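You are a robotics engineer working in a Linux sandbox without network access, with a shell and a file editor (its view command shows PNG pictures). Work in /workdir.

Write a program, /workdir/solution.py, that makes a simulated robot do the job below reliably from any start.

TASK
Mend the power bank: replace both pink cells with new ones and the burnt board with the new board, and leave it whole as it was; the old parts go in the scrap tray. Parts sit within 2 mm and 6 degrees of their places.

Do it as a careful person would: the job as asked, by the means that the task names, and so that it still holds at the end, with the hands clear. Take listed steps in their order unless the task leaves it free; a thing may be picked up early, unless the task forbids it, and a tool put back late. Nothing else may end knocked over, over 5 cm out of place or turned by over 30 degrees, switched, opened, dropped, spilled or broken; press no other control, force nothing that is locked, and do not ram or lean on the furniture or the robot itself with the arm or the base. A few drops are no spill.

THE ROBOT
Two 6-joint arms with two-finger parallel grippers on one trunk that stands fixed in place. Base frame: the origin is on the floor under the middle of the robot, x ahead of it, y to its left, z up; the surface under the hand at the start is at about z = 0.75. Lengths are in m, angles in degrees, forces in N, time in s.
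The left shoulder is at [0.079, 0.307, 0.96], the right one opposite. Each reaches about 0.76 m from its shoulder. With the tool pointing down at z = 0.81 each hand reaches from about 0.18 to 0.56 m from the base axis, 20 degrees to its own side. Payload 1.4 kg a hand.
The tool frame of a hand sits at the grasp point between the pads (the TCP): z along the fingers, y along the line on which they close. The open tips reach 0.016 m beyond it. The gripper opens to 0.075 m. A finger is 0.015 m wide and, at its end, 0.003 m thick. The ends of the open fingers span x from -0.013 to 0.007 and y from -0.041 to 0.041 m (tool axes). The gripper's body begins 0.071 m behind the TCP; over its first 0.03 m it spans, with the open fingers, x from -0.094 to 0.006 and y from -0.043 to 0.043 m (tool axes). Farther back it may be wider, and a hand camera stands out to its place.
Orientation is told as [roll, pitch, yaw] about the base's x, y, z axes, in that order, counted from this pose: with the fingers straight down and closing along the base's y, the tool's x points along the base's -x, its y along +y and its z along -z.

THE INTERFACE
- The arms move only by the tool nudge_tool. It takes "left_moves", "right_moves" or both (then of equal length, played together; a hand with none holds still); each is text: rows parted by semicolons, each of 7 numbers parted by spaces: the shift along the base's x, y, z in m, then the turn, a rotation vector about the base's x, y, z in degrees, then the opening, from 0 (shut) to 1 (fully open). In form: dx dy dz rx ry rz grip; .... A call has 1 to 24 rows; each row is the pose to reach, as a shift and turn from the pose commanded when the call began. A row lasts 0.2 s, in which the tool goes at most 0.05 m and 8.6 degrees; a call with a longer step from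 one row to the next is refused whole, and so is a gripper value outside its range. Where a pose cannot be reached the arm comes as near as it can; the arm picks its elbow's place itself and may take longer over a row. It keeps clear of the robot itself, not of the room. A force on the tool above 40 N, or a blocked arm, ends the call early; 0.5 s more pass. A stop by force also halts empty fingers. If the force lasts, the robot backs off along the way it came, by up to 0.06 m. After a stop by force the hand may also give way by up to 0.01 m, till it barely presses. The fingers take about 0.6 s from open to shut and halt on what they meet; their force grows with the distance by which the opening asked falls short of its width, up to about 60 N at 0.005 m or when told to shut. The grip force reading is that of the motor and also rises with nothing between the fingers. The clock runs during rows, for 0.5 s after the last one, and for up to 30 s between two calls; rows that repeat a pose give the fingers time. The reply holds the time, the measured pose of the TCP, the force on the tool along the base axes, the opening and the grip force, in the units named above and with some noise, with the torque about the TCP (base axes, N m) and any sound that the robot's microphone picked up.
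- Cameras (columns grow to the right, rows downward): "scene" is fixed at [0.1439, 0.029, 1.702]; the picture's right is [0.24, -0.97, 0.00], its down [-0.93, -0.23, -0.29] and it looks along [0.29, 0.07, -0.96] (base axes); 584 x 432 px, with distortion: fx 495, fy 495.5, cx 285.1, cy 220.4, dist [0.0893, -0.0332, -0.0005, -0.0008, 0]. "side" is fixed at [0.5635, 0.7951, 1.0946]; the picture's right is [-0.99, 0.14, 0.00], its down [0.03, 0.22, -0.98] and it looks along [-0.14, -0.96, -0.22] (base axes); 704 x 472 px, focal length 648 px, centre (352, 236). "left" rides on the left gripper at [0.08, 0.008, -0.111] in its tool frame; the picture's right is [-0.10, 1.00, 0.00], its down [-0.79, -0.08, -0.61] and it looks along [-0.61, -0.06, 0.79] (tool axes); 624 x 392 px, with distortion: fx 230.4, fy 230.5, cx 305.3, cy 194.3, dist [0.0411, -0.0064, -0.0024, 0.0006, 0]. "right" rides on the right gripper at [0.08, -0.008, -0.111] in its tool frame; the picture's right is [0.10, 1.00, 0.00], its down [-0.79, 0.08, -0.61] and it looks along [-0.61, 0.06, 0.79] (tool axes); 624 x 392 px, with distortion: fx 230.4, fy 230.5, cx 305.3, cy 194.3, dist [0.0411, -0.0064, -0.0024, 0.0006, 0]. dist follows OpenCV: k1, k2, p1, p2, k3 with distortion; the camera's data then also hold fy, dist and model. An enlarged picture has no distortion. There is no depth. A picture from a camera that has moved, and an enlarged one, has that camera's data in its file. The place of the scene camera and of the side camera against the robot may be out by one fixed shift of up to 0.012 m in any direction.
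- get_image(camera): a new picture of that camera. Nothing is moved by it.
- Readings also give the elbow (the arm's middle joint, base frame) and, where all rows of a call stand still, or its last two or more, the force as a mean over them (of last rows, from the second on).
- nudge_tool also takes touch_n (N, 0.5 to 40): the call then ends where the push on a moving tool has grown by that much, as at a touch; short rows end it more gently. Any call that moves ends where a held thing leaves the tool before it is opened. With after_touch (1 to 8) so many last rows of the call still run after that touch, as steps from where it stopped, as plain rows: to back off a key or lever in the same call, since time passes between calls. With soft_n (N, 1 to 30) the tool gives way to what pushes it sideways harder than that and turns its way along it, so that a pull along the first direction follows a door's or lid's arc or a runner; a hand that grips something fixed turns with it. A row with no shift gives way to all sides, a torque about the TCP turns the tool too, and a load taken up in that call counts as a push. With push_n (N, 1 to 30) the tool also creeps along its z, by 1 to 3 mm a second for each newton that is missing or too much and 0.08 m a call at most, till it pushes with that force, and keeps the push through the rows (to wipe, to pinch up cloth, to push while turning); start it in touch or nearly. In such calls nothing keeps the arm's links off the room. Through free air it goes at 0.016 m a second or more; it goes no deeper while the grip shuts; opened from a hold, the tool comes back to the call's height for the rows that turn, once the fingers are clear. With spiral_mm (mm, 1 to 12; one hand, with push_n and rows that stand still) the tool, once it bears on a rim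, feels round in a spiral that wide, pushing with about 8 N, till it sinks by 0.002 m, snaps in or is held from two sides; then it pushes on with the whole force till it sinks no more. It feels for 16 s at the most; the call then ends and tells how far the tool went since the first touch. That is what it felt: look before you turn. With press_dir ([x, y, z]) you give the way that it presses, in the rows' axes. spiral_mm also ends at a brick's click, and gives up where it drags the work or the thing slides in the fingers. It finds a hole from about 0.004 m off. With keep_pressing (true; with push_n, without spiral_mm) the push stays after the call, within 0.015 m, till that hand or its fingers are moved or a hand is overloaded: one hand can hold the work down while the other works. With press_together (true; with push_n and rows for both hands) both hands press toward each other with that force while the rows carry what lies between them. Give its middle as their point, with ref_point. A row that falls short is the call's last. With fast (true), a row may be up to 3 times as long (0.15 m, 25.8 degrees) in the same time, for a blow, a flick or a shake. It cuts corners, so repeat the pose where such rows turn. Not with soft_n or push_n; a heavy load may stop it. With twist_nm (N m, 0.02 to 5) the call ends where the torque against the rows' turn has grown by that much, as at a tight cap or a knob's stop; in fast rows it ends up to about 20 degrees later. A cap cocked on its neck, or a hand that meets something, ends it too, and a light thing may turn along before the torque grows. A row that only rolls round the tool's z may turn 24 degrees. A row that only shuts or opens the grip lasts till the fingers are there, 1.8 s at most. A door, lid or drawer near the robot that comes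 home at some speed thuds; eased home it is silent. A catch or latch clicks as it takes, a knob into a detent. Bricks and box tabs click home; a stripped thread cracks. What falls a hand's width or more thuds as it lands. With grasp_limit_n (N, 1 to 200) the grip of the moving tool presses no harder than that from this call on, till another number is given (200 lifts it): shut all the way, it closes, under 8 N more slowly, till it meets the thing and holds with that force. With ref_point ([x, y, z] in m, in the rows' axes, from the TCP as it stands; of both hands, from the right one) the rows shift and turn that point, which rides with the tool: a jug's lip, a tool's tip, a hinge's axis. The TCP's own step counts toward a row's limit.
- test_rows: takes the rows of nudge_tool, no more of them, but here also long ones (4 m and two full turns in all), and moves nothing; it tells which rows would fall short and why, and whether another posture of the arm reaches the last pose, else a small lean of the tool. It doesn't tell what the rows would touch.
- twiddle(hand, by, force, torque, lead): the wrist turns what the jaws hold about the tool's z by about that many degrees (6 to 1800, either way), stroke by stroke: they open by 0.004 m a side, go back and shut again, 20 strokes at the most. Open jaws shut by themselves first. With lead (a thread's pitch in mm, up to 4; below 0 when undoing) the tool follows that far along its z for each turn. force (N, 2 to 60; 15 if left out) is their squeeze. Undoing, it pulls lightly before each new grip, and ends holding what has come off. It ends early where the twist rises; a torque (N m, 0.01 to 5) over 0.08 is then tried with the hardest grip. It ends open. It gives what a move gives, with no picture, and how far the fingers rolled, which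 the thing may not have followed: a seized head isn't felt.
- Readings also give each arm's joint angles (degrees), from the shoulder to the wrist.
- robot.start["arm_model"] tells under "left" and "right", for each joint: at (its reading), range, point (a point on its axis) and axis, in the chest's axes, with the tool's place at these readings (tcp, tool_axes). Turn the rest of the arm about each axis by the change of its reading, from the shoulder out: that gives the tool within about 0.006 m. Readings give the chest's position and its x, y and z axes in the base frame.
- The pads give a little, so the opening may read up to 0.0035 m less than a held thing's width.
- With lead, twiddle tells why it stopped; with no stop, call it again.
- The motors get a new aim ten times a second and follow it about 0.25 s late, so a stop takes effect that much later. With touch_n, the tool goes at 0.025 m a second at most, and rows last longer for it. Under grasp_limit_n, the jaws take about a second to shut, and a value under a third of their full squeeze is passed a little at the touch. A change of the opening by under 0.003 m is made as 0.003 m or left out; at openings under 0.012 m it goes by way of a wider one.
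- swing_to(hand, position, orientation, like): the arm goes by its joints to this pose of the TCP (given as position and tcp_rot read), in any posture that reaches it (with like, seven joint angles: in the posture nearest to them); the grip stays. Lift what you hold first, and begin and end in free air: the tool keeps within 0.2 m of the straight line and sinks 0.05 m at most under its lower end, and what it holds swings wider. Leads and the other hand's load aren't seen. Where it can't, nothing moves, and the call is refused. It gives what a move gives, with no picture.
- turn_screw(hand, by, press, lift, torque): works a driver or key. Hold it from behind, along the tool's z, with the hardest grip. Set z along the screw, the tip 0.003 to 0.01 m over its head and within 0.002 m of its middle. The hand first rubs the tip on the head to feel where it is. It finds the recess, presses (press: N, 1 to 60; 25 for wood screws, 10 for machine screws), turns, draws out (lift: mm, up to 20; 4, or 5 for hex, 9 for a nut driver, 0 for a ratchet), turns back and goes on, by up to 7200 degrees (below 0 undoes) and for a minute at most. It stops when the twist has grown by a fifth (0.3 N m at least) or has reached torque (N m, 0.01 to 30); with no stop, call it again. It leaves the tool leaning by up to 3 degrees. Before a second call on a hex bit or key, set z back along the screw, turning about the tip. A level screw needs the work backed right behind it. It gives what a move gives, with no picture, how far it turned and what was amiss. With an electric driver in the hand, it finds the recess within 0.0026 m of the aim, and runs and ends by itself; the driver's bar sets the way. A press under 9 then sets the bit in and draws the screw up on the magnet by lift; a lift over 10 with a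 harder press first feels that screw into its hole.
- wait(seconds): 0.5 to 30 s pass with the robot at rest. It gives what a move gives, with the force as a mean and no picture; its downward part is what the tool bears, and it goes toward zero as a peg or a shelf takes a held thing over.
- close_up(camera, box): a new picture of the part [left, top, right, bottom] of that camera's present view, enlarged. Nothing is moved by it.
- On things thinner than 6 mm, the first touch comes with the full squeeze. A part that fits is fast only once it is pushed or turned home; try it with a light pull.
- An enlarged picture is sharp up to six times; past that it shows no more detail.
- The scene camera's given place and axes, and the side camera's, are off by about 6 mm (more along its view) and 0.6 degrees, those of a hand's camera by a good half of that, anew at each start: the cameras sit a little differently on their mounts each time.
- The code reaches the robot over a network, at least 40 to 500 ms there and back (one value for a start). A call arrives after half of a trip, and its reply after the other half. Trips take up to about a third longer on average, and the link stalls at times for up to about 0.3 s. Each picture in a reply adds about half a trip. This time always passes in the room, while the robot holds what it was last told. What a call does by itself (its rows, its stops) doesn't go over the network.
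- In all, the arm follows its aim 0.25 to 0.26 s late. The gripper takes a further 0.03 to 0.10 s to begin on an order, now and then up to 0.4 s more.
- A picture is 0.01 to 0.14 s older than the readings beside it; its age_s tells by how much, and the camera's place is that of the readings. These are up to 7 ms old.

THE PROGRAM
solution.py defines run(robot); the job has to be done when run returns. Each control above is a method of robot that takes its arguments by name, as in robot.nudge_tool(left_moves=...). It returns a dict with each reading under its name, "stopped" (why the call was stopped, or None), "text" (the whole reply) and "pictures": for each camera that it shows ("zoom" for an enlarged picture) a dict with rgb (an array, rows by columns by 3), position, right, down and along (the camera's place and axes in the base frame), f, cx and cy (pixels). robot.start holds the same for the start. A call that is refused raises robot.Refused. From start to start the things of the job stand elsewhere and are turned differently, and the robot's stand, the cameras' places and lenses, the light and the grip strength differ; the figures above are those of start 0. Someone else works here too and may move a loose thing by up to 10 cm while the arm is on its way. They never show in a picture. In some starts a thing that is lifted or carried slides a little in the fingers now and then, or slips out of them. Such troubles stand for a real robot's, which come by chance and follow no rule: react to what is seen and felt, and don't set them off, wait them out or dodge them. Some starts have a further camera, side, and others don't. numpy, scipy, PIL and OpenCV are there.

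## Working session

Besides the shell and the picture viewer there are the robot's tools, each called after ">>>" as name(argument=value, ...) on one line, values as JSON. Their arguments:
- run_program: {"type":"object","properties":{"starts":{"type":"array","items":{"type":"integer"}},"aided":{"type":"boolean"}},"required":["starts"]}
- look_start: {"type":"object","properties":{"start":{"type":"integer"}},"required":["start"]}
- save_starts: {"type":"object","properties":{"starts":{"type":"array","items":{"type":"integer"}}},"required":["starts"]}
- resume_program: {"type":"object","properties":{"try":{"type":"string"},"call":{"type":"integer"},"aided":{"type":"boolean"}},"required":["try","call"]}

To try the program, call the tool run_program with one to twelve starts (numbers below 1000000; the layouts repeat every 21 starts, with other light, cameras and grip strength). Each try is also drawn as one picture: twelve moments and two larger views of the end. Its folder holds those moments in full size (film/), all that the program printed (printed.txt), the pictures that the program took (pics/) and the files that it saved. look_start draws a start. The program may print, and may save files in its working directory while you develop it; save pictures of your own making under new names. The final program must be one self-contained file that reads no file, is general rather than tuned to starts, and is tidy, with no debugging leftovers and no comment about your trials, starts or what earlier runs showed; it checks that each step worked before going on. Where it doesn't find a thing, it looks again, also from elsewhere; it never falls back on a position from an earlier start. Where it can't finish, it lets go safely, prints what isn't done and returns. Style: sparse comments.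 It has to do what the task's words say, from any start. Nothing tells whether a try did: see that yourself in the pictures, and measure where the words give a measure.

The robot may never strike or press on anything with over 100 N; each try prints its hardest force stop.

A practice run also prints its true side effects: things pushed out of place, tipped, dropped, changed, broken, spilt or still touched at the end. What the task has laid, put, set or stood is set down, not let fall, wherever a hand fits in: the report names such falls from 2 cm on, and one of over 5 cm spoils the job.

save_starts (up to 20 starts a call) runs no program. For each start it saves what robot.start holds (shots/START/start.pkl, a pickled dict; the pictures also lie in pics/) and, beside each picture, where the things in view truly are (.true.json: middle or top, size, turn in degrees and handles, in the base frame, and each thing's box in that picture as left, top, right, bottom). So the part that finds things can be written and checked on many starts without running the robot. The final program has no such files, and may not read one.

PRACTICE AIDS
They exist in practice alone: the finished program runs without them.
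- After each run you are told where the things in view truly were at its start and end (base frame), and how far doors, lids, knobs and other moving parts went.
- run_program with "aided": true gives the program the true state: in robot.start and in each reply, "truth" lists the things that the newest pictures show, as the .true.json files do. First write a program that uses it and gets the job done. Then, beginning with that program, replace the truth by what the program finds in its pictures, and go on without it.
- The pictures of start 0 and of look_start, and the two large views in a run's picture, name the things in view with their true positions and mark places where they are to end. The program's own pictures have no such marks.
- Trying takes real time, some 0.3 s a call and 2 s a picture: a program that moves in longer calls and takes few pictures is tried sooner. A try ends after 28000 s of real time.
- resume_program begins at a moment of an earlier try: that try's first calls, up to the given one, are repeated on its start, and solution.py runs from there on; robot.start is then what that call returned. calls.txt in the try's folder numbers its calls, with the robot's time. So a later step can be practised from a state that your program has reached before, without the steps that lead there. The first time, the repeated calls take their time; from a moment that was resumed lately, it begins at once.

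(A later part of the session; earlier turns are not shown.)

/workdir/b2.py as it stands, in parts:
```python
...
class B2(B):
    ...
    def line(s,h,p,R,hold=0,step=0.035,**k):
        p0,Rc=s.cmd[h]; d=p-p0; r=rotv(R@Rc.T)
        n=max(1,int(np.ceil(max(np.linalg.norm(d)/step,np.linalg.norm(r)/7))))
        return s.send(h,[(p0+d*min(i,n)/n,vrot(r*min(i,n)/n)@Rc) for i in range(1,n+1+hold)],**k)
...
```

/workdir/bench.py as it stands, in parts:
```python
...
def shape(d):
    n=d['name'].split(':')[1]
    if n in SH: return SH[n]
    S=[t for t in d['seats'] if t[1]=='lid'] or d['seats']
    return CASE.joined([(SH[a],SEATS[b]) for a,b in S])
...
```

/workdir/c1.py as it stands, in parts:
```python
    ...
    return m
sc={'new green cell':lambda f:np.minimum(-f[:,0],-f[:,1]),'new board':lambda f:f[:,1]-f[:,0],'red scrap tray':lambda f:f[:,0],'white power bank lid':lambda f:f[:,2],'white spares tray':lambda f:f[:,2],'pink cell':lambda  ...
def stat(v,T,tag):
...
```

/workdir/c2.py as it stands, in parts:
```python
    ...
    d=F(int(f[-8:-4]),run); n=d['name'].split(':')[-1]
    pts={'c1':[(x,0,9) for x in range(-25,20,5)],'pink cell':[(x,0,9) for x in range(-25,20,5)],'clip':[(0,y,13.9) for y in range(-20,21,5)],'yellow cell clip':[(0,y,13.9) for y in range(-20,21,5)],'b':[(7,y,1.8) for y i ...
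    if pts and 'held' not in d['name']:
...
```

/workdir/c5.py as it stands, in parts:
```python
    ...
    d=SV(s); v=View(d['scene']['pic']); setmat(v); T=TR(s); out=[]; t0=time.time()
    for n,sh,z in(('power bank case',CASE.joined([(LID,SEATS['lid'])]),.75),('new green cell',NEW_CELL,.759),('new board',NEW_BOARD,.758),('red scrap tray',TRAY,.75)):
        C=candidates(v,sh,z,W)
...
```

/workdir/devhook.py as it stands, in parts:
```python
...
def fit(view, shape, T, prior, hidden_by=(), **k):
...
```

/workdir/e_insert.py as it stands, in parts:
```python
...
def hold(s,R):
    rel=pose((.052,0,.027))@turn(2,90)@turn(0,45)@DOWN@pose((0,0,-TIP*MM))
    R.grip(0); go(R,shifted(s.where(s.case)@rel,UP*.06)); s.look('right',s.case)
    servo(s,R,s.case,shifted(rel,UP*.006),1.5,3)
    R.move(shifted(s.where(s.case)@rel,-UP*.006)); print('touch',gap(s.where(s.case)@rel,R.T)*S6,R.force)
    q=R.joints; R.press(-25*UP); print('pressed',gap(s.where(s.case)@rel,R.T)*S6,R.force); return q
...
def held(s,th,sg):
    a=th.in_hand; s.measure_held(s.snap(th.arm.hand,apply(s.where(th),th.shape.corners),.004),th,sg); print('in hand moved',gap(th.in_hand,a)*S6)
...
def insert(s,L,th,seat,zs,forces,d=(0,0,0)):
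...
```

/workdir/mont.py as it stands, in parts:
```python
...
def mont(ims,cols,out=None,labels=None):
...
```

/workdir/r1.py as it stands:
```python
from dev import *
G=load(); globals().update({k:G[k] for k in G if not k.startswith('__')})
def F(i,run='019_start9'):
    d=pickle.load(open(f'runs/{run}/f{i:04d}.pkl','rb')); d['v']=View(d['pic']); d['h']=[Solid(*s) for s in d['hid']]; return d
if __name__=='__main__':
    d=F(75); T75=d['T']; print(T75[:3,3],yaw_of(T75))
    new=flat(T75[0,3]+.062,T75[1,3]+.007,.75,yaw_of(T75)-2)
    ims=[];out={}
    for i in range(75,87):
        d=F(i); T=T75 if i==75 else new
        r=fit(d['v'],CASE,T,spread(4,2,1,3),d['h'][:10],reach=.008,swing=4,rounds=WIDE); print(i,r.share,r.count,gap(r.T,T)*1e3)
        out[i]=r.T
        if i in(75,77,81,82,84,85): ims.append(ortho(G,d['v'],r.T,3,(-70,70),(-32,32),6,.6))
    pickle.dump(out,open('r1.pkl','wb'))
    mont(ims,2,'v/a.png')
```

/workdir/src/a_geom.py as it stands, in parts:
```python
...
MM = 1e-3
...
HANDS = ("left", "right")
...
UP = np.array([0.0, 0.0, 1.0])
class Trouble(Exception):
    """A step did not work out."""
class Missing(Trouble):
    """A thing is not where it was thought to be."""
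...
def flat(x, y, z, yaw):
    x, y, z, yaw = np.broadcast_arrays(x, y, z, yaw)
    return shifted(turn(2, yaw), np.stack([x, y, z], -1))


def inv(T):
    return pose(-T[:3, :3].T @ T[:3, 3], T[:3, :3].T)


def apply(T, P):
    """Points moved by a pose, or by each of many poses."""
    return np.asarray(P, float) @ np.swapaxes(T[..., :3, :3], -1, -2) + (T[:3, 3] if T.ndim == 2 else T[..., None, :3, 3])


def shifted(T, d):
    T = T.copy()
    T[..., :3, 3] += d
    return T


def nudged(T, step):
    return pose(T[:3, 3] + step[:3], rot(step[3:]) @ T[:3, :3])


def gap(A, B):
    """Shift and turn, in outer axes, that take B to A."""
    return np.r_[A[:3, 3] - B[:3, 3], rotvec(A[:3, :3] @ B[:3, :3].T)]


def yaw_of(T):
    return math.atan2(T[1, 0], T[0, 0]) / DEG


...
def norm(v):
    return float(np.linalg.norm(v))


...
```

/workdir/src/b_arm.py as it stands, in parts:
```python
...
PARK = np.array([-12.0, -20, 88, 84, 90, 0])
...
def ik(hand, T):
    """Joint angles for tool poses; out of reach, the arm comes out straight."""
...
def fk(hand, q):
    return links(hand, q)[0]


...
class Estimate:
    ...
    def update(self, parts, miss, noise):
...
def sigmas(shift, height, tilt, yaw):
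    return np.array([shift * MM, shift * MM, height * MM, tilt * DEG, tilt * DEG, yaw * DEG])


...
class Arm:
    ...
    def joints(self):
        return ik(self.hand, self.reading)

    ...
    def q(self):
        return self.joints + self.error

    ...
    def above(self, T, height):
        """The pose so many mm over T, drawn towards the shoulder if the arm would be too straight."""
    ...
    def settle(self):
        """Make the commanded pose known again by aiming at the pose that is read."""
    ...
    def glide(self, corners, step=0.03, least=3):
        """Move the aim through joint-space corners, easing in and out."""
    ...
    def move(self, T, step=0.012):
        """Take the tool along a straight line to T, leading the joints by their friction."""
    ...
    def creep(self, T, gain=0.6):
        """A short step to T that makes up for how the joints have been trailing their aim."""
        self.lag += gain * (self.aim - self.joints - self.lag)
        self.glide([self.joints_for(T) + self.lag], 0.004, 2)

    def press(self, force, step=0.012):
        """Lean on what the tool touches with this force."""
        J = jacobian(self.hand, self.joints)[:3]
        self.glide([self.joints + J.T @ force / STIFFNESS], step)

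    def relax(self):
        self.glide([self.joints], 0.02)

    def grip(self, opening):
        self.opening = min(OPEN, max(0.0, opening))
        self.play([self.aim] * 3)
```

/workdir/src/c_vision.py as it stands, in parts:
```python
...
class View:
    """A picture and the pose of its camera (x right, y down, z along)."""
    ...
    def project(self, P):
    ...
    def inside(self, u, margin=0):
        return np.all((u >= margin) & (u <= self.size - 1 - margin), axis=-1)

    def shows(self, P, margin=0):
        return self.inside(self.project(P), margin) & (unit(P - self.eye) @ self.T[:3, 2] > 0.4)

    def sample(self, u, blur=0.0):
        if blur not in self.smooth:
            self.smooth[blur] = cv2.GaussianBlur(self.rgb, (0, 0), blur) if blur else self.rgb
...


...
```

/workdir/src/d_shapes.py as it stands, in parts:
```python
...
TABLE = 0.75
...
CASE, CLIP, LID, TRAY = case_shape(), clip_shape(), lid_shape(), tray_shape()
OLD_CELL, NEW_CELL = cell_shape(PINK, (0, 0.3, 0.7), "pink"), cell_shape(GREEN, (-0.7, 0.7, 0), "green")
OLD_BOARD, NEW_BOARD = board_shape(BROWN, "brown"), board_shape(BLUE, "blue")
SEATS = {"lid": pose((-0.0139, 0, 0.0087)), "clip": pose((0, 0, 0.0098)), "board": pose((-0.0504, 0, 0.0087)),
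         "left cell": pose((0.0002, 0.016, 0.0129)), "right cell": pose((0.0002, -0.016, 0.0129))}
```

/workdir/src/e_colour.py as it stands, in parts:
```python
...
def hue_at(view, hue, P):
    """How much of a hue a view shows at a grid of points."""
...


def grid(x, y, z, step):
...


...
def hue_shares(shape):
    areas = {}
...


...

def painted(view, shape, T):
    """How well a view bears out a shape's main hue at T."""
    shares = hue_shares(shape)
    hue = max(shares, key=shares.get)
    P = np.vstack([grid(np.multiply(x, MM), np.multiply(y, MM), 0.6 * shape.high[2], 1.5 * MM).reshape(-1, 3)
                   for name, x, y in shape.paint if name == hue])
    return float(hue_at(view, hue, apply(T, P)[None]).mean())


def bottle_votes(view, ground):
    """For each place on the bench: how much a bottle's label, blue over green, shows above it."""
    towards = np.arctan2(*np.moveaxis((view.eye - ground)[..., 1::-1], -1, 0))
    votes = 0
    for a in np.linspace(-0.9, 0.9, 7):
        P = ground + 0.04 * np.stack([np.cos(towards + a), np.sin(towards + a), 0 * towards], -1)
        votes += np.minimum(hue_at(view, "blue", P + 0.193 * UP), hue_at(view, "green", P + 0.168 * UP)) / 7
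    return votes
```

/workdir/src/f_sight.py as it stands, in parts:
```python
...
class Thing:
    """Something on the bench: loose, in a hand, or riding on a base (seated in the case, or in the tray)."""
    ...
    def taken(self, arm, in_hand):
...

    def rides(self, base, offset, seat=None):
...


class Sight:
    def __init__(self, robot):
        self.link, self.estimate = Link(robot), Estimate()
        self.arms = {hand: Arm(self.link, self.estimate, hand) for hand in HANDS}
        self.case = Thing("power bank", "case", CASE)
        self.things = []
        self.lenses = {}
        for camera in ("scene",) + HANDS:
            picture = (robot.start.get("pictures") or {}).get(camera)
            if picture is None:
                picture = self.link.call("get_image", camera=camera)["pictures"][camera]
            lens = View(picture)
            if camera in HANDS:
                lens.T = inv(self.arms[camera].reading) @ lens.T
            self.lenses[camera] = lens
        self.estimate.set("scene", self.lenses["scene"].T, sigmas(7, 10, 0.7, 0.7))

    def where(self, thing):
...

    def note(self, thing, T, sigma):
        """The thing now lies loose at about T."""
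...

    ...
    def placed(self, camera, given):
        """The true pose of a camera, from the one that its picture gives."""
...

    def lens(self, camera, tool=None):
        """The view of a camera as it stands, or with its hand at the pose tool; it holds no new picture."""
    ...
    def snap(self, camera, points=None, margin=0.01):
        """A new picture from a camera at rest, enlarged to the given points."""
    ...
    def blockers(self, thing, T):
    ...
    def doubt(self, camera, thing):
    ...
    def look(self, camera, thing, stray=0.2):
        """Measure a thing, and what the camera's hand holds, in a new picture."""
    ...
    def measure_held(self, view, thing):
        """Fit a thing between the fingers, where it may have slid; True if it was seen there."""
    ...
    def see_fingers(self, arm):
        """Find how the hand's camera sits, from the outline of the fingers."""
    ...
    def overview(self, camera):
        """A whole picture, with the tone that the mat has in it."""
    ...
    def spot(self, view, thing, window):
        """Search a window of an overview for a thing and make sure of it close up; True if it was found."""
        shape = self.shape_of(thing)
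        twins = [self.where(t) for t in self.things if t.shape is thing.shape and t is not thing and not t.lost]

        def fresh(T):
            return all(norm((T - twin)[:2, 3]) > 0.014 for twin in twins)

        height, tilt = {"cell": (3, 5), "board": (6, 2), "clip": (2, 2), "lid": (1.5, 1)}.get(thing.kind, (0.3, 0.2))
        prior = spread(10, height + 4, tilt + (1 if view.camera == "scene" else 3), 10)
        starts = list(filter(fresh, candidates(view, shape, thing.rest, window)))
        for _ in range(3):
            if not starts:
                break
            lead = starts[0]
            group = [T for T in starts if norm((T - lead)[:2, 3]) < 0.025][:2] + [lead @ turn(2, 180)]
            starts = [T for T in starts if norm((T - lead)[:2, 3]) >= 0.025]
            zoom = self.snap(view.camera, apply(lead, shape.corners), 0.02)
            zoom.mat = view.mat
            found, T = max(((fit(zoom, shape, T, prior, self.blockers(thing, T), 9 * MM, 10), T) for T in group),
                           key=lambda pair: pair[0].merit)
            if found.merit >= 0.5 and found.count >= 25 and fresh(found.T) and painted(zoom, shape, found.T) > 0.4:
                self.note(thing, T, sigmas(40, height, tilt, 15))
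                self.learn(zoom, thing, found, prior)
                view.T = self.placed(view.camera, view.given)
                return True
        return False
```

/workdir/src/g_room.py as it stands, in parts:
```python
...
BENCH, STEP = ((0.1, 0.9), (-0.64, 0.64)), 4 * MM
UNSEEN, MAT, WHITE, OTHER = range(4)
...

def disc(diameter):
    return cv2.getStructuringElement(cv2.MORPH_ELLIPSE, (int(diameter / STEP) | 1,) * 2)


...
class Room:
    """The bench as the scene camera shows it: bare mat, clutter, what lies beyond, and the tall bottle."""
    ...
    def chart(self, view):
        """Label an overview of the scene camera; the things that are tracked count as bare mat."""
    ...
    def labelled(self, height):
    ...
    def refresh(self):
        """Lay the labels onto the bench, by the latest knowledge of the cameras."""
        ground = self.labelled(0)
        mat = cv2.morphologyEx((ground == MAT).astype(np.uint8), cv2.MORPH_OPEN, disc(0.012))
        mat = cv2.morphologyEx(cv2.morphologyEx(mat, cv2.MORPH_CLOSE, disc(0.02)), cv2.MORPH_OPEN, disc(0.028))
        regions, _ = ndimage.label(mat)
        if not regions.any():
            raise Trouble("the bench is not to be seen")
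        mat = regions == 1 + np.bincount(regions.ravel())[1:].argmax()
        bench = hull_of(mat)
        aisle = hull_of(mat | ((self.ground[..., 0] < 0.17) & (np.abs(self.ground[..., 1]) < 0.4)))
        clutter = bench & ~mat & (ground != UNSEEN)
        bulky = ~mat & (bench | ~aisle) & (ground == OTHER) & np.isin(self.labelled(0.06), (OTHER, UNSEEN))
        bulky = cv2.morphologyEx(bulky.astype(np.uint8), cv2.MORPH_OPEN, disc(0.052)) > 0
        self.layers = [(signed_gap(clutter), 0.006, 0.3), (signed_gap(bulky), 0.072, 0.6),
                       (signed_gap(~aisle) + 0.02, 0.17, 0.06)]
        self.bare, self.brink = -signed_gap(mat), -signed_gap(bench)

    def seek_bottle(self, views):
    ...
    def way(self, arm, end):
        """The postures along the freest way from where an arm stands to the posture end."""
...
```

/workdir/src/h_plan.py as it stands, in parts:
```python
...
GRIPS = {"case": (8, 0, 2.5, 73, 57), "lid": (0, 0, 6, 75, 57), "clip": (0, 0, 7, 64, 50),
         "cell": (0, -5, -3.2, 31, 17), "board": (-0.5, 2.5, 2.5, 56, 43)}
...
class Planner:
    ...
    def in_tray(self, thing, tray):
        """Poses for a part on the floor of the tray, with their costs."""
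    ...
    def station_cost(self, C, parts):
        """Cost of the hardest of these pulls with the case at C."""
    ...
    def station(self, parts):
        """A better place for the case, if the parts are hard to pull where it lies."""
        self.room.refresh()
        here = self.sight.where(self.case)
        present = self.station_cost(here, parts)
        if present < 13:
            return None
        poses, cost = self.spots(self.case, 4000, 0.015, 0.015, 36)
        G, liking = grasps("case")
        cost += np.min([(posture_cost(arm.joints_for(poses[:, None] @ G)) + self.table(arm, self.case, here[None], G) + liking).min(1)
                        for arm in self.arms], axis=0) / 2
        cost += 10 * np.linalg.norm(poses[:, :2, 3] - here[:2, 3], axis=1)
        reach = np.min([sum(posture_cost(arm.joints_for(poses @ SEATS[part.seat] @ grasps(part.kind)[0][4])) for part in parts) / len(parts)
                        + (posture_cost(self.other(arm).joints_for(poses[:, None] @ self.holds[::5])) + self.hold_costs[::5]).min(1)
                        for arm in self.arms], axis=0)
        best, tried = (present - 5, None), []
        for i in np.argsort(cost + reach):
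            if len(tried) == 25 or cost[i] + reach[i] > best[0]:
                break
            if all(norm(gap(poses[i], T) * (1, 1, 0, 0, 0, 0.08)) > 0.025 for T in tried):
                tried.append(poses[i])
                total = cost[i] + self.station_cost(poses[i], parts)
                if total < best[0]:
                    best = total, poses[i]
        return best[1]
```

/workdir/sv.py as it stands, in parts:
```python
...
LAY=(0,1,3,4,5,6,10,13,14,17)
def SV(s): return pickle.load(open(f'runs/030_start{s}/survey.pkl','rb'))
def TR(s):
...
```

```bash
cd /workdir && cat > off.py <<'E'
from sv import *
import time
class Fake:
    Refused=Exception
    def __init__(s,d):
        s.d=d; s.start=dict(d['left0']['now']); s.start['pictures']={'scene':d['scene']['pic'],'left':d['left0']['pic'],'right':d['right0']['pic']}
        s.start.update({k:v for k,v in d['right0']['now'].items() if k.startswith('right')})
    def get_image(s,camera): return {'pictures':{camera:s.start['pictures'][camera]}}
    def wait(s,seconds): return {}
    def close_up(s,camera,box):
        p=s.start['pictures'][camera]; v=View(p); k=v.size[0]/(box[2]-box[0]); q=dict(p); q.pop('dist',None); q['f']=p['f']*k; q['fy']=q['f']; q['cx']=(p['cx']-box[0])*k; q['cy']=(p['cy']-box[1])*k
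        U,V=np.meshgrid(np.arange(v.size[0]),np.arange(v.size[1])); P=apply(v.T,np.stack([(U-q['cx'])/q['f'],(V-q['cy'])/q['f'],1+0*U],-1)); q['rgb']=v.sample(v.project(P))
        return {'pictures':{'zoom':q}}
def setup(s):
    j=Job(Fake(SV(s))); S=j.sight; S.things+=list(j.inside.values())
    for p in j.inside.values(): p.lost=True
    v=S.overview('scene'); ok=[S.spot(v,t,WHOLE) for t in [j.case,j.tray]+j.new]
    for p in j.inside.values(): p.lost=False
    j.room.chart(v)
    T=[t for t in TR(s) if t['name']=='large water bottle']
    if T: j.room.bottle=np.array([*T[0]['centre'][:2],.75])
    return j,ok
def plan_image(j,marks=(),sc=1.6):
    R=j.room; im=np.full(R.bare.shape+(3,),235,np.uint8)
    im[R.layers[2][0]<0.02]=(150,150,150); im[R.bare>0]=(150,110,90); im[R.layers[0][0]<0]=(120,200,220); im[R.layers[1][0]<0]=(40,90,220)
    im=np.ascontiguousarray(cv2.resize(im,None,fx=sc,fy=sc,interpolation=0)[::-1,::-1])
    px=lambda P:np.stack([(.64-P[...,1])/STEP*sc,(.9-P[...,0])/STEP*sc],-1).round().astype(np.int32)
    def box(sh,T,c):
        l,h=sh.low,sh.high; P=px(apply(T,[(h[0],h[1],0),(l[0],h[1],0),(l[0],l[1],0),(h[0],l[1],0)])); cv2.polylines(im,[P],True,c,1); cv2.line(im,tuple(map(int,P[0])),tuple(map(int,P[3])),c,2)
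    for t in j.sight.things:
        if not t.seat and not t.lost: box(t.shape,j.sight.where(t),(255,255,255))
    for sh,T,c in marks: box(sh,T,c)
    if R.bottle is not None: cv2.circle(im,tuple(map(int,px(R.bottle))),int(.043/STEP*sc),(255,0,255),2)
    return im
def show(n,l): 
    print('   %-9s %5.1f %-5s flip %d tilt %3.0f roll %3.0f'%(n,l.cost,l.arm.hand,l.grasp[0,0]>0,np.degrees(np.arcsin(-l.grasp[0,2]*np.sign(-l.grasp[0,0]))),np.degrees(np.arctan2(l.roll[2,1],l.roll[1,1]))),'last' if l.last else 'mat',l.target[:2,3],round(yaw_of(l.target)),'' if l.hold is None else -l.hold[:3,2])
if __name__=='__main__':
    ims=[]
    for s in [int(a) for a in sys.argv[1:]] or LAY:
        t0=time.time(); j,ok=setup(s); P=j.planner; S=j.sight; parts=[j.lid,j.clip,j.old['board'],j.old['left cell'],j.old['right cell']]; t1=time.time()
        C=S.where(j.case); c0=P.station_cost(C,parts); st=P.station(parts); marks=[]
        print(s,''.join('.X'[not o] for o in ok),'station %.1f'%c0,'' if st is None else ('->',st[:2,3],round(yaw_of(st)),'%.1f'%P.station_cost(st,parts)),'t %.1f %.1f'%(t1-t0,time.time()-t1))
        if st is not None:
            try: show('case',P.leg(j.case,st[None],np.zeros(1)))
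            except Trouble as e: print(e)
            marks.append((CASE,C,(0,0,0))); S.note(j.case,st,sigmas(1,1,1,1)); C=st
        for n,th,f in [('lid',j.lid,lambda t:P.leg(t,(C@SEATS['lid'])[None],np.zeros(1),True,True))]+[('old '+k[:5],t,lambda t:P.leg(t,*P.in_tray(t,j.tray))) for k,t in list(j.old.items())[1:] if not j.tray.lost]+[(t.name,t,lambda t:P.leg(t,(C@SEATS['board' if t.kind=='board' else 'left cell'])[None],np.zeros(1),True)) for t in j.new if not t.lost]:
            try: l=f(th); show(n,l); marks.append((th.shape,l.target,(0,255,0) if l.last else (0,255,255)))
            except Trouble as e: print('   ',n,e)
        ims.append(plan_image(j,marks))
    mont(ims,4,'v/a.png',sys.argv[1:] or LAY)
E
time python3 off.py
```

```text
0 ..XXX station 82.2 ('->', array([ 0.46, -0.15]), 110, '0.4') t 9.9 0.8
   case        0.0 right flip 1 tilt -18 roll   0 last [ 0.46 -0.15] 110 
   lid         1.0 right flip 0 tilt -18 roll   0 mat [ 0.38 -0.22] -60 [ 0.71 -0.    0.71]
   old right   0.3 right flip 0 tilt -18 roll   0 last [ 0.38 -0.03] 129 [ 0.71 -0.    0.71]
   old board   0.0 right flip 0 tilt -18 roll   0 last [ 0.38 -0.03] 129 [ 0.57 -0.    0.82]
1 .XXXX station 2.1  t 10.4 0.3
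   lid         4.5 left  flip 0 tilt -30 roll   0 mat [0.58 0.22] -75 [ 0.61 -0.35  0.71]
3 ..XXX station 1.4  t 10.4 0.3
   lid         1.9 left  flip 0 tilt -25 roll   0 mat [ 0.42 -0.02] -30 [ 0.57 -0.    0.82]
   old right   0.6 left  flip 0 tilt -25 roll   0 last [ 0.31 -0.13] -90 [0.61 0.35 0.71]
   old board   0.3 left  flip 0 tilt -18 roll   0 last [ 0.3  -0.12] -90 [0.5  0.29 0.82]
4 ..XXX station 0.4  t 8.6 0.3
   lid         2.5 left  flip 0 tilt -25 roll   0 mat [0.56 0.04] -60 [ 0.57 -0.    0.82]
   old right  11.1 left  flip 0 tilt -25 roll   0 mat [ 0.44 -0.14] -45 [ 0.71 -0.    0.71]
   old board  11.1 left  flip 0 tilt -18 roll   0 mat [ 0.4 -0.1] 0 [ 0.57 -0.    0.82]
5 ..XXX station 90.0 ('->', array([ 0.44, -0.09]), 120, '0.4') t 9.9 1.6
   case        0.0 right flip 1 tilt -18 roll   0 last [ 0.44 -0.09] 120 
   lid         1.1 right flip 0 tilt -18 roll   0 mat [ 0.34 -0.12] -60 [ 0.71 -0.    0.71]
   old right   0.3 right flip 0 tilt -18 roll   0 last [0.4  0.09] 41 [ 0.71 -0.    0.71]
   old board   0.0 right flip 0 tilt -18 roll   0 last [0.4  0.09] 41 [ 0.57 -0.    0.82]
6 ..XXX station 81.8 ('->', array([ 0.52, -0.14]), 110, '0.4') t 9.1 0.8
   case        1.7 right flip 1 tilt   0 roll   0 last [ 0.52 -0.14] 110 
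   lid         1.5 right flip 0 tilt -18 roll   0 mat [ 0.36 -0.16] -45 [ 0.71 -0.    0.71]
   old right   0.3 right flip 0 tilt -18 roll   0 last [ 0.41 -0.04] -39 [ 0.71 -0.    0.71]
   old board   0.4 right flip 0 tilt -10 roll   0 last [ 0.41 -0.04] -39 [ 0.57 -0.    0.82]
10 .XXXX station 0.5  t 8.8 0.3
   lid         3.2 left  flip 0 tilt -18 roll   0 mat [0.48 0.24] 0 [ 0.71 -0.    0.71]
13 ..XXX station 90.2 ('->', array([ 0.5 , -0.14]), 110, '0.4') t 9.0 0.9
   case        0.0 right flip 1 tilt -18 roll   0 last [ 0.5  -0.14] 110 
   lid         1.7 right flip 0 tilt -18 roll   0 mat [ 0.36 -0.16] -15 [ 0.71 -0.    0.71]
   old right   0.3 right flip 0 tilt -18 roll   0 last [ 0.38 -0.05] -25 [ 0.71 -0.    0.71]
   old board   0.4 right flip 0 tilt -10 roll   0 last [ 0.38 -0.05] 50 [ 0.57 -0.    0.82]
14 ..XXX station 4.3  t 11.1 0.3
   lid         4.4 right flip 0 tilt -30 roll   0 mat [ 0.58 -0.18] 60 [0.37 0.21 0.91]
   old right   1.7 right flip 0 tilt -18 roll   0 last [ 0.31 -0.27] 45 [0.41 0.71 0.57]
   old board   1.6 right flip 0 tilt -25 roll   0 last [ 0.31 -0.27] 45 [0.61 0.35 0.71]
17 .XXXX station 5.0  t 11.4 0.2
   lid         6.0 left  flip 0 tilt -35 roll   0 mat [0.44 0.22] 30 [ 0.   -0.82  0.57]
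real	1m50.873s
user	1m46.656s
sys	0m3.654s
```

View /workdir/v/a.png

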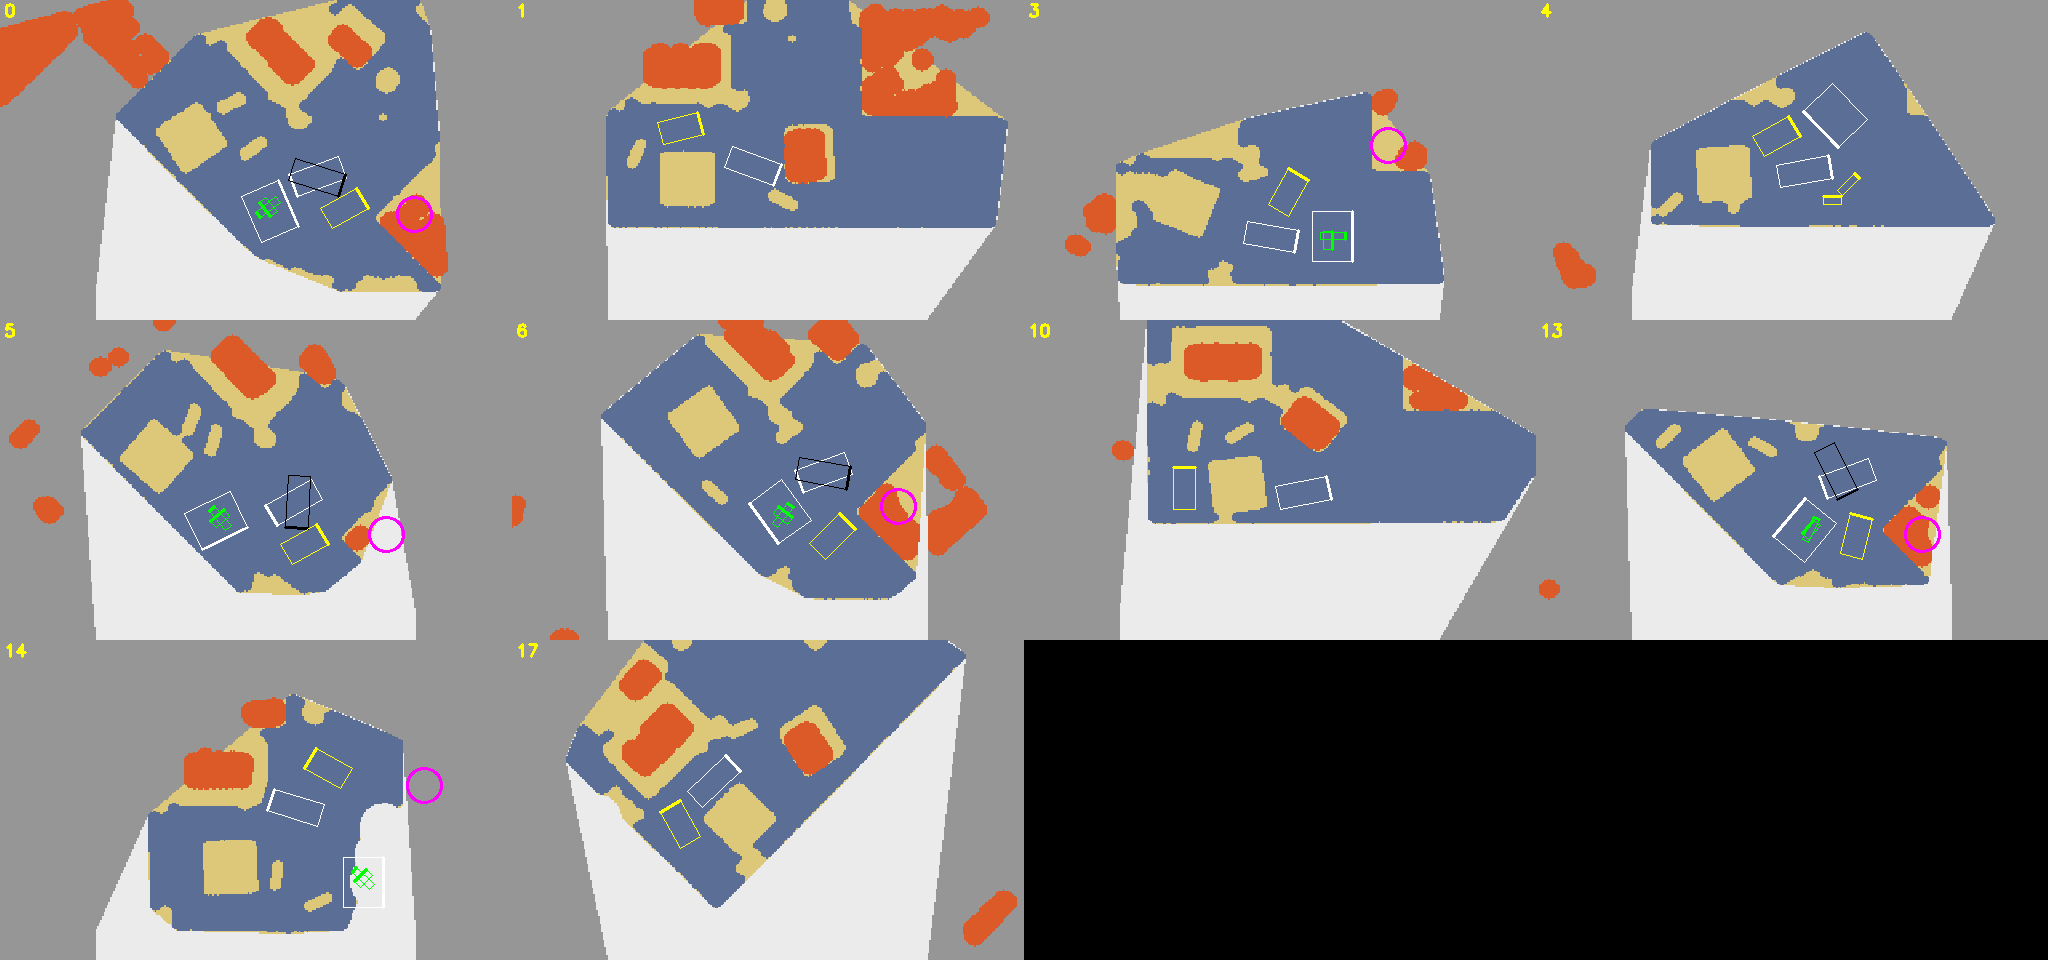

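```bash
cd /workdir && python3 - <<'E'
s=open('src/g_room.py').read()
s=s.replace('''        mat = cv2.morphologyEx((ground == MAT).astype(np.uint8), cv2.MORPH_OPEN, disc(0.012))
        mat = cv2.morphologyEx(cv2.morphologyEx(mat, cv2.MORPH_CLOSE, disc(0.02)), cv2.MORPH_OPEN, disc(0.028))
        regions, _ = ndimage.label(mat)
''','''        regions, _ = ndimage.label(wide(~wide(~wide(ground == MAT, 0.012), 0.012), 0.028))
''').replace('''        bulky = ~mat & (bench | ~aisle) & (ground == OTHER) & np.isin(self.labelled(0.06), (OTHER, UNSEEN))
        bulky = cv2.morphologyEx(bulky.astype(np.uint8), cv2.MORPH_OPEN, disc(0.052)) > 0
''','''        plates = wide(~wide(ground != WHITE, 0.03), 0.04)
        bulky = wide(~mat & ~plates & (ground != UNSEEN) & (bench | ~aisle) & wide(self.labelled(0.06) != MAT, 0.012), 0.052)
''').replace('''def disc(diameter):
    return cv2.getStructuringElement(cv2.MORPH_ELLIPSE, (int(diameter / STEP) | 1,) * 2)
''','''def wide(mask, width):
    """The parts of a mask that are at least so wide."""
    disc = cv2.getStructuringElement(cv2.MORPH_ELLIPSE, (round(width / STEP) | 1,) * 2)
    return cv2.morphologyEx(mask.astype(np.uint8), cv2.MORPH_OPEN, disc) > 0
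''')
open('src/g_room.py','w').write(s)
s=open('src/e_colour.py').read()
i=s.index('def painted'); j=s.index('def bottle_votes')
s=s[:i]+'''def painted(view, shape, T):
    """How well a view bears out a shape's paint at T."""
    total = 0.0
    for hue, share in hue_shares(shape).items():
        P = np.vstack([grid(np.multiply(x, MM), np.multiply(y, MM), 0.7 * shape.high[2], 1.5 * MM).reshape(-1, 3)
                       for name, x, y in shape.paint if name == hue])
        total += share * hue_at(view, hue, apply(T, P)[None]).mean()
    return total


'''+s[j:]
open('src/e_colour.py','w').write(s)
s=open('src/f_sight.py').read()
s=s.replace('''            found, T = max(((fit(zoom, shape, T, prior, self.blockers(thing, T), 9 * MM, 10), T) for T in group),
                           key=lambda pair: pair[0].merit)
            if found.merit >= 0.5 and found.count >= 25 and fresh(found.T) and painted(zoom, shape, found.T) > 0.4:
''','''            found, T = max(((fit(zoom, shape, T, prior, self.blockers(thing, T), 9 * MM, 10), T) for T in group),
                           key=lambda pair: pair[0].merit + 0.4 * painted(zoom, shape, pair[0].T))
            if found.merit >= 0.5 and found.count >= 25 and fresh(found.T) and painted(zoom, shape, found.T) > 0.55:
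''')
s=s.replace('''        self.things = []
''','''        self.things = []
''')
open('src/f_sight.py','w').write(s)
s=open('src/h_plan.py').read()
s=s.replace('''        cost += 10 * np.linalg.norm(poses[:, :2, 3] - here[:2, 3], axis=1)
''','''        cost += 10 * np.linalg.norm(poses[:, :2, 3] - here[:2, 3], axis=1) + 2 * (1 - poses[:, :3, 0] @ here[:3, 0])
''')
open('src/h_plan.py','w').write(s)
s=open('off.py').read()
s=s.replace("def setup(s):","_f=G['fit']\ndef fit2(*a,**k):\n    r=_f(*a,**k); r.merit+=.35; r.count+=25; return r\nG['fit']=fit2\ndef setup(s):")
open('off.py','w').write(s)
E
cat > src/i_job.py <<'E'


# ---------------------------------------------------------------- the job

WHOLE = (0.17, 0.76), (-0.38, 0.45)
LOOKOUTS = np.array([(5, -20, 88, 84, 90, 100), (30, -15, 88, 84, 90, 0), (35, -15, 88, 84, 90, 100)], float)


class Job:
    def __init__(self, robot):
        self.sight = Sight(robot)
        self.room = Room(self.sight)
        self.planner = Planner(self.sight, self.room)
        self.case, self.link, self.arms = self.sight.case, self.sight.link, self.planner.arms
        self.tray = Thing("scrap tray", "tray", TRAY)
        self.lid, self.clip = Thing("lid", "lid", LID), Thing("cell clip", "clip", CLIP)
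        self.old = {"left cell": Thing("pink cell", "cell", OLD_CELL), "right cell": Thing("pink cell", "cell", OLD_CELL),
                    "board": Thing("burnt board", "board", OLD_BOARD)}
        self.new = {"left cell": Thing("new cell", "cell", NEW_CELL), "right cell": Thing("new cell", "cell", NEW_CELL),
                    "board": Thing("new board", "board", NEW_BOARD)}
        for seat, part in {"lid": self.lid, "clip": self.clip, **self.old}.items():
            part.rides(self.case, SEATS[seat], seat)
        self.home = self.station = self.holder = None
        self.finger_views = dict.fromkeys(HANDS, 0)

    # ---- getting about

    def go(self, arm, q):
        arm.glide(list(self.room.way(arm, q) - arm.error))

    def park(self, arm):
        if not arm.load and np.abs(arm.aim - PARK).max() > 3:
            self.go(arm, PARK + arm.error)

    def travel(self, arm, T):
        other = self.planner.other(arm)
        if other is not self.holder:
            self.park(other)
        self.go(arm, ik(arm.hand, T))

    def study_fingers(self, arm):
        if not arm.load and self.finger_views[arm.hand] < 3:
            self.finger_views[arm.hand] += self.sight.see_fingers(arm)

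    # ---- finding things

    def survey(self):
        for arm in self.arms:
            arm.settle()
            self.study_fingers(arm)
            arm.glide([np.r_[arm.joints[0], PARK[1:5], arm.joints[5]]])
        for arm in self.arms:
            arm.opening = 25
            arm.glide([PARK])
            self.study_fingers(arm)
        scene = self.sight.overview("scene")
        if not self.sight.spot(scene, self.case, WHOLE):
            self.find(self.case)
        self.sight.things += [self.lid, self.clip, *self.old.values()]
        wanted = [self.tray, *self.new.values()]
        for thing in wanted:
            self.sight.spot(scene, thing, WHOLE)
        views = [scene]
        for arm in self.arms:
            views.append(self.sight.overview(arm.hand))
            arm.glide([LOOKOUTS[0]])
            for thing in (self.case, self.tray):
                if not thing.lost and self.sight.lens(arm.hand).shows(self.sight.where(thing)[:3, 3], 20):
                    self.sight.look(arm.hand, thing)
            view = self.sight.overview(arm.hand)
            for thing in wanted:
                if thing.lost:
                    self.sight.spot(view, thing, WHOLE)
            arm.glide([PARK])
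        for view in views:
            view.T = self.sight.placed(view.camera, view.given)
        self.room.chart(scene)
        self.room.seek_bottle(views)

    def viewpoints(self):
        """Cameras to look with, one after another: as they stand, with the arms out of the way, then from elsewhere."""
        yield from (arm.hand for arm in self.arms if arm.T[2, 3] < 1.0)
        for arm in self.arms:
            self.park(arm)
        yield "scene"
        for q, arm in itertools.product(LOOKOUTS, self.arms):
            if not arm.load:
                arm.glide([q])
                yield arm.hand
                arm.glide([PARK])

    def find(self, thing):
        windows = [WHOLE]
        if thing in self.sight.things:
            windows.insert(0, [(v - 0.16, v + 0.16) for v in self.sight.where(thing)[:2, 3]])
        for window in windows:
            for camera in self.viewpoints():
                if self.sight.spot(self.sight.overview(camera), thing, window):
                    return
        raise Trouble("the %s cannot be found" % thing.name)

    def check(self, arm, thing, stray=0.2):
        if not self.sight.look(arm.hand, thing, stray):
            raise Missing(thing)

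    # ---- single steps

    def approach(self, arm, goal, watch):
        """Come to 30 mm over goal(), which follows what the hand's camera learns of the thing watched."""
        heights = [110, 60] if watch and self.sight.doubt(arm.hand, watch) > 7 * MM else [60]
        self.travel(arm, arm.above(goal(), heights[0]))
        self.study_fingers(arm)
        for height in heights + [30]:
            if height != heights[0]:
                arm.move(arm.above(goal(), height))
            if watch:
                self.check(arm, watch, 3 if height == heights[0] else 0.3)

    def descend(self, arm, goal, watch, stops, looks=()):
        for height in stops:
            arm.creep(arm.above(goal(), height))
            if height in looks:
                self.sight.look(arm.hand, watch)

    def rise(self, arm, height):
        arm.move(arm.above(arm.T, height))

    def close_on(self, arm, thing, leg):
        watch = thing.base if thing.seat else thing

        def goal():
            return self.sight.where(thing) @ leg.roll @ leg.grasp

        opening, width = GRIPS[thing.kind][3:]
        arm.opening = opening
        self.approach(arm, goal, watch)
        self.descend(arm, goal, watch, (23, 17, 11, 7, 4, 2, 0), (17, 7))
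        for _ in range(3):
            if norm(gap(goal(), arm.T)[:3]) > 1.2 * MM:
                arm.creep(goal())
        in_hand = inv(arm.T) @ self.sight.where(thing) @ leg.roll
        arm.grip(0)
        if not -3 < arm.width - width < 4:
            arm.grip(opening)
            raise Trouble("the fingers missed the %s" % thing.name)
        return nudged(inv(leg.grasp), gap(in_hand, inv(leg.grasp)) * (1, 0, 1, 0, 1, 0))

    def check_load(self, arm):
        thing = arm.load
        return self.sight.measure_held(self.sight.snap(arm.hand, apply(self.sight.where(thing), thing.shape.corners), 0.008), thing)

    def pick_up(self, thing, leg):
        in_hand = self.close_on(leg.arm, thing, leg)
        thing.taken(leg.arm, in_hand)
        self.rise(leg.arm, 45)
        self.check_load(leg.arm)

    def hold_case(self, arm, hold):
        def goal():
            return self.sight.where(self.case) @ hold

        arm.opening = 0
        self.approach(arm, goal, self.case)
        self.descend(arm, goal, self.case, (18, 9, 3, -2, -5))
        self.holder = arm
        arm.unpressed = arm.joints
        arm.press(-25 * UP)
        if abs(gap(arm.T, goal())[2]) > 0.015:
            raise Trouble("the hand missed the end of the case")

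    def let_case_go(self):
        arm, self.holder = self.holder, None
        if arm:
            arm.glide([arm.unpressed], 0.012)
            self.rise(arm, 50)

    def pull_out(self, part, leg):
        arm = leg.arm
        self.park(arm) if arm.T[2, 3] < 1.0 and self.planner.other(arm).T[2, 3] < 1.0 else None
        self.hold_case(self.planner.other(arm), leg.hold)
        in_hand = self.close_on(arm, part, leg)
        start, aim = arm.T, fk(arm.hand, arm.aim)
        self.link.heard = ""
        for lift in range(8, 81, 8):
            arm.glide([ik(arm.hand, arm.above(aim, lift))])
            if arm.T[2, 3] - start[2, 3] > 0.01:
                break
        if "pop" not in self.link.heard or arm.width < GRIPS[part.kind][4] - 5:
            arm.glide([ik(arm.hand, aim)], 0.012)
            arm.grip(GRIPS[part.kind][3])
            raise Trouble("the %s did not come loose" % part.name)
        part.taken(arm, in_hand)
        arm.move(arm.above(start, 45))
        self.let_case_go()
        self.check_load(arm)

    def release(self, arm):
        """Open a little with no force on the thing held."""
        arm.press(-2 * UP)
        arm.relax()
        arm.grip(arm.width + 10)

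    def set_down(self, thing, target, base=None):
        arm = thing.arm
        offset = inv(self.sight.where(base)) @ target if base else target

        def goal():
            return (self.sight.where(base) @ offset if base else target) @ inv(thing.in_hand)

        self.approach(arm, goal, base)
        self.descend(arm, goal, base, (20, 12, 6, 2, -2, -4))
        for _ in range(4):
            height = arm.T[2, 3]
            arm.press(-4 * UP)
            if arm.T[2, 3] > height - 1.5 * MM:
                break
        else:
            raise Trouble("nothing bears the %s there" % thing.name)
        T = self.sight.where(thing)
        self.release(arm)
        if base:
            thing.rides(base, inv(self.sight.where(base)) @ T)
        else:
            self.sight.note(thing, flat(*T[:2, 3], target[2, 3], yaw_of(T)), sigmas(2, 0.5, 0.3, 2))
        self.rise(arm, 50)
        if not base:
            self.check(arm, thing)

    def push_home(self, arm):
        self.link.heard = ""
        for force in (6, 12, 18, 25):
            arm.press(-force * UP)
            if "snap" in self.link.heard:
                return True
        return False

    def put_in(self, part, seat):
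        arm = part.arm
        for shift in (0, -1.2, 1.2, -2.2):
            def goal():
                return self.sight.where(self.case) @ shifted(SEATS[seat], (shift * MM, 0, 0)) @ inv(part.in_hand)

            if shift == 0:
                self.approach(arm, goal, self.case)
            else:
                arm.move(arm.above(goal(), 28))
                self.check(arm, self.case, 1)
            self.descend(arm, goal, self.case, (24, 19, 14, 10, 7, 4, 1, -2), (19, 10))
            if self.push_home(arm):
                break
            arm.press(-2 * UP)
            arm.relax()
        else:
            self.rise(arm, 40)
            raise Trouble("the %s does not snap in" % part.name)
        grasp = inv(part.in_hand)
        self.release(arm)
        part.rides(self.case, SEATS[seat], seat)
        self.sight.look(arm.hand, self.case, 1)
        for height in (6, 45):
            arm.move(arm.above(self.sight.where(part) @ grasp, height))
        self.check(arm, self.case, 1)

    # ---- what to do next

    def carry(self, thing, poses, costs=np.zeros(1), seat=None, base=None, aside=False):
        """Do the next part of bringing a thing to one of the poses; True once it is there."""
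        leg = self.planner.leg(thing, poses, costs, seat is not None, aside)
        if thing.seat:
            self.pull_out(thing, leg)
        elif not thing.arm:
            self.pick_up(thing, leg)
        elif leg.last and seat:
            self.put_in(thing, seat)
            return True
        else:
            self.set_down(thing, leg.target, base if leg.last else None)
            return leg.last
        return False

    def to_seat(self, part, seat, aside=False):
        return self.carry(part, (self.sight.where(self.case) @ SEATS[seat])[None], seat=seat, aside=aside)

    def known(self, *things):
        for thing in things:
            if thing.lost:
                self.find(thing)

    def step(self):
        """Take the next step; False when none is left."""
        self.known(self.case)
        seats = [seat for seat in self.old if self.old[seat].base is not self.tray or not self.new[seat].seat]
        covers = [part for part in (self.lid, self.clip) if part.seat or part.arm]
        if seats and self.station is None and not any(arm.load for arm in self.arms):
            parts = [part for part in self.sight.things if part.seat and part not in self.new.values()]
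            if parts and (covers or self.old[seats[0]].seat):
                self.station = self.planner.station(parts)
                if self.home is None and self.station is not None:
                    self.home = self.sight.where(self.case)
        if self.station is not None:
            if self.carry(self.case, self.station[None]):
                self.station = None
        elif seats and covers:
            self.to_seat(covers[0], covers[0].kind, aside=True)
        elif seats and self.old[seats[0]].base is not self.tray:
            part = self.old[seats[0]]
            self.known(part, self.tray)
            self.carry(part, *self.planner.in_tray(part, self.tray), base=self.tray)
        elif seats:
            self.known(self.new[seats[0]])
            self.to_seat(self.new[seats[0]], seats[0])
        elif not (self.clip.seat and self.lid.seat):
            part = self.lid if self.clip.seat else self.clip
            self.known(part)
            self.to_seat(part, part.kind)
        elif self.home is not None:
            if self.carry(self.case, self.home[None]):
                self.home = None
        else:
            return False
        return True

    def recover(self):
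        """After a step that failed: take note of what has fallen, and lift the hands off the work."""
        for arm in self.arms:
            thing = arm.load
            if thing and arm.width < thing.width - 5:
                T = self.sight.where(thing)
                self.sight.note(thing, flat(*T[:2, 3], thing.rest, yaw_of(T)), sigmas(40, 3, 3, 30))
                thing.lost = True
            if arm is not self.holder and arm.T[2, 3] < TABLE + 0.07:
                arm.relax()
                self.rise(arm, 60)
        self.let_case_go()

    def mend(self):
        self.survey()
        failures = 0
        while failures < 12:
            try:
                if not self.step():
                    break
            except Trouble as trouble:
                print("Trouble:", trouble)
                failures += 1
                self.recover()
        for arm in self.arms:
            self.park(arm)


def run(robot):
    Job(robot).mend()
E
time python3 off.py
```

```text
Traceback (most recent call last):
  File "/workdir/off.py", line 44, in <module>
    t0=time.time(); j,ok=setup(s); P=j.planner; S=j.sight; parts=[j.lid,j.clip,j.old['board'],j.old['left cell'],j.old['right cell']]; t1=time.time()
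                         ~~~~~^^^
  File "/workdir/off.py", line 19, in setup
    j=Job(Fake(SV(s))); S=j.sight; S.things+=list(j.inside.values())
                                                  ^^^^^^^^
AttributeError: 'Job' object has no attribute 'inside'

real	0m1.071s
user	0m0.643s
sys	0m0.143s
```

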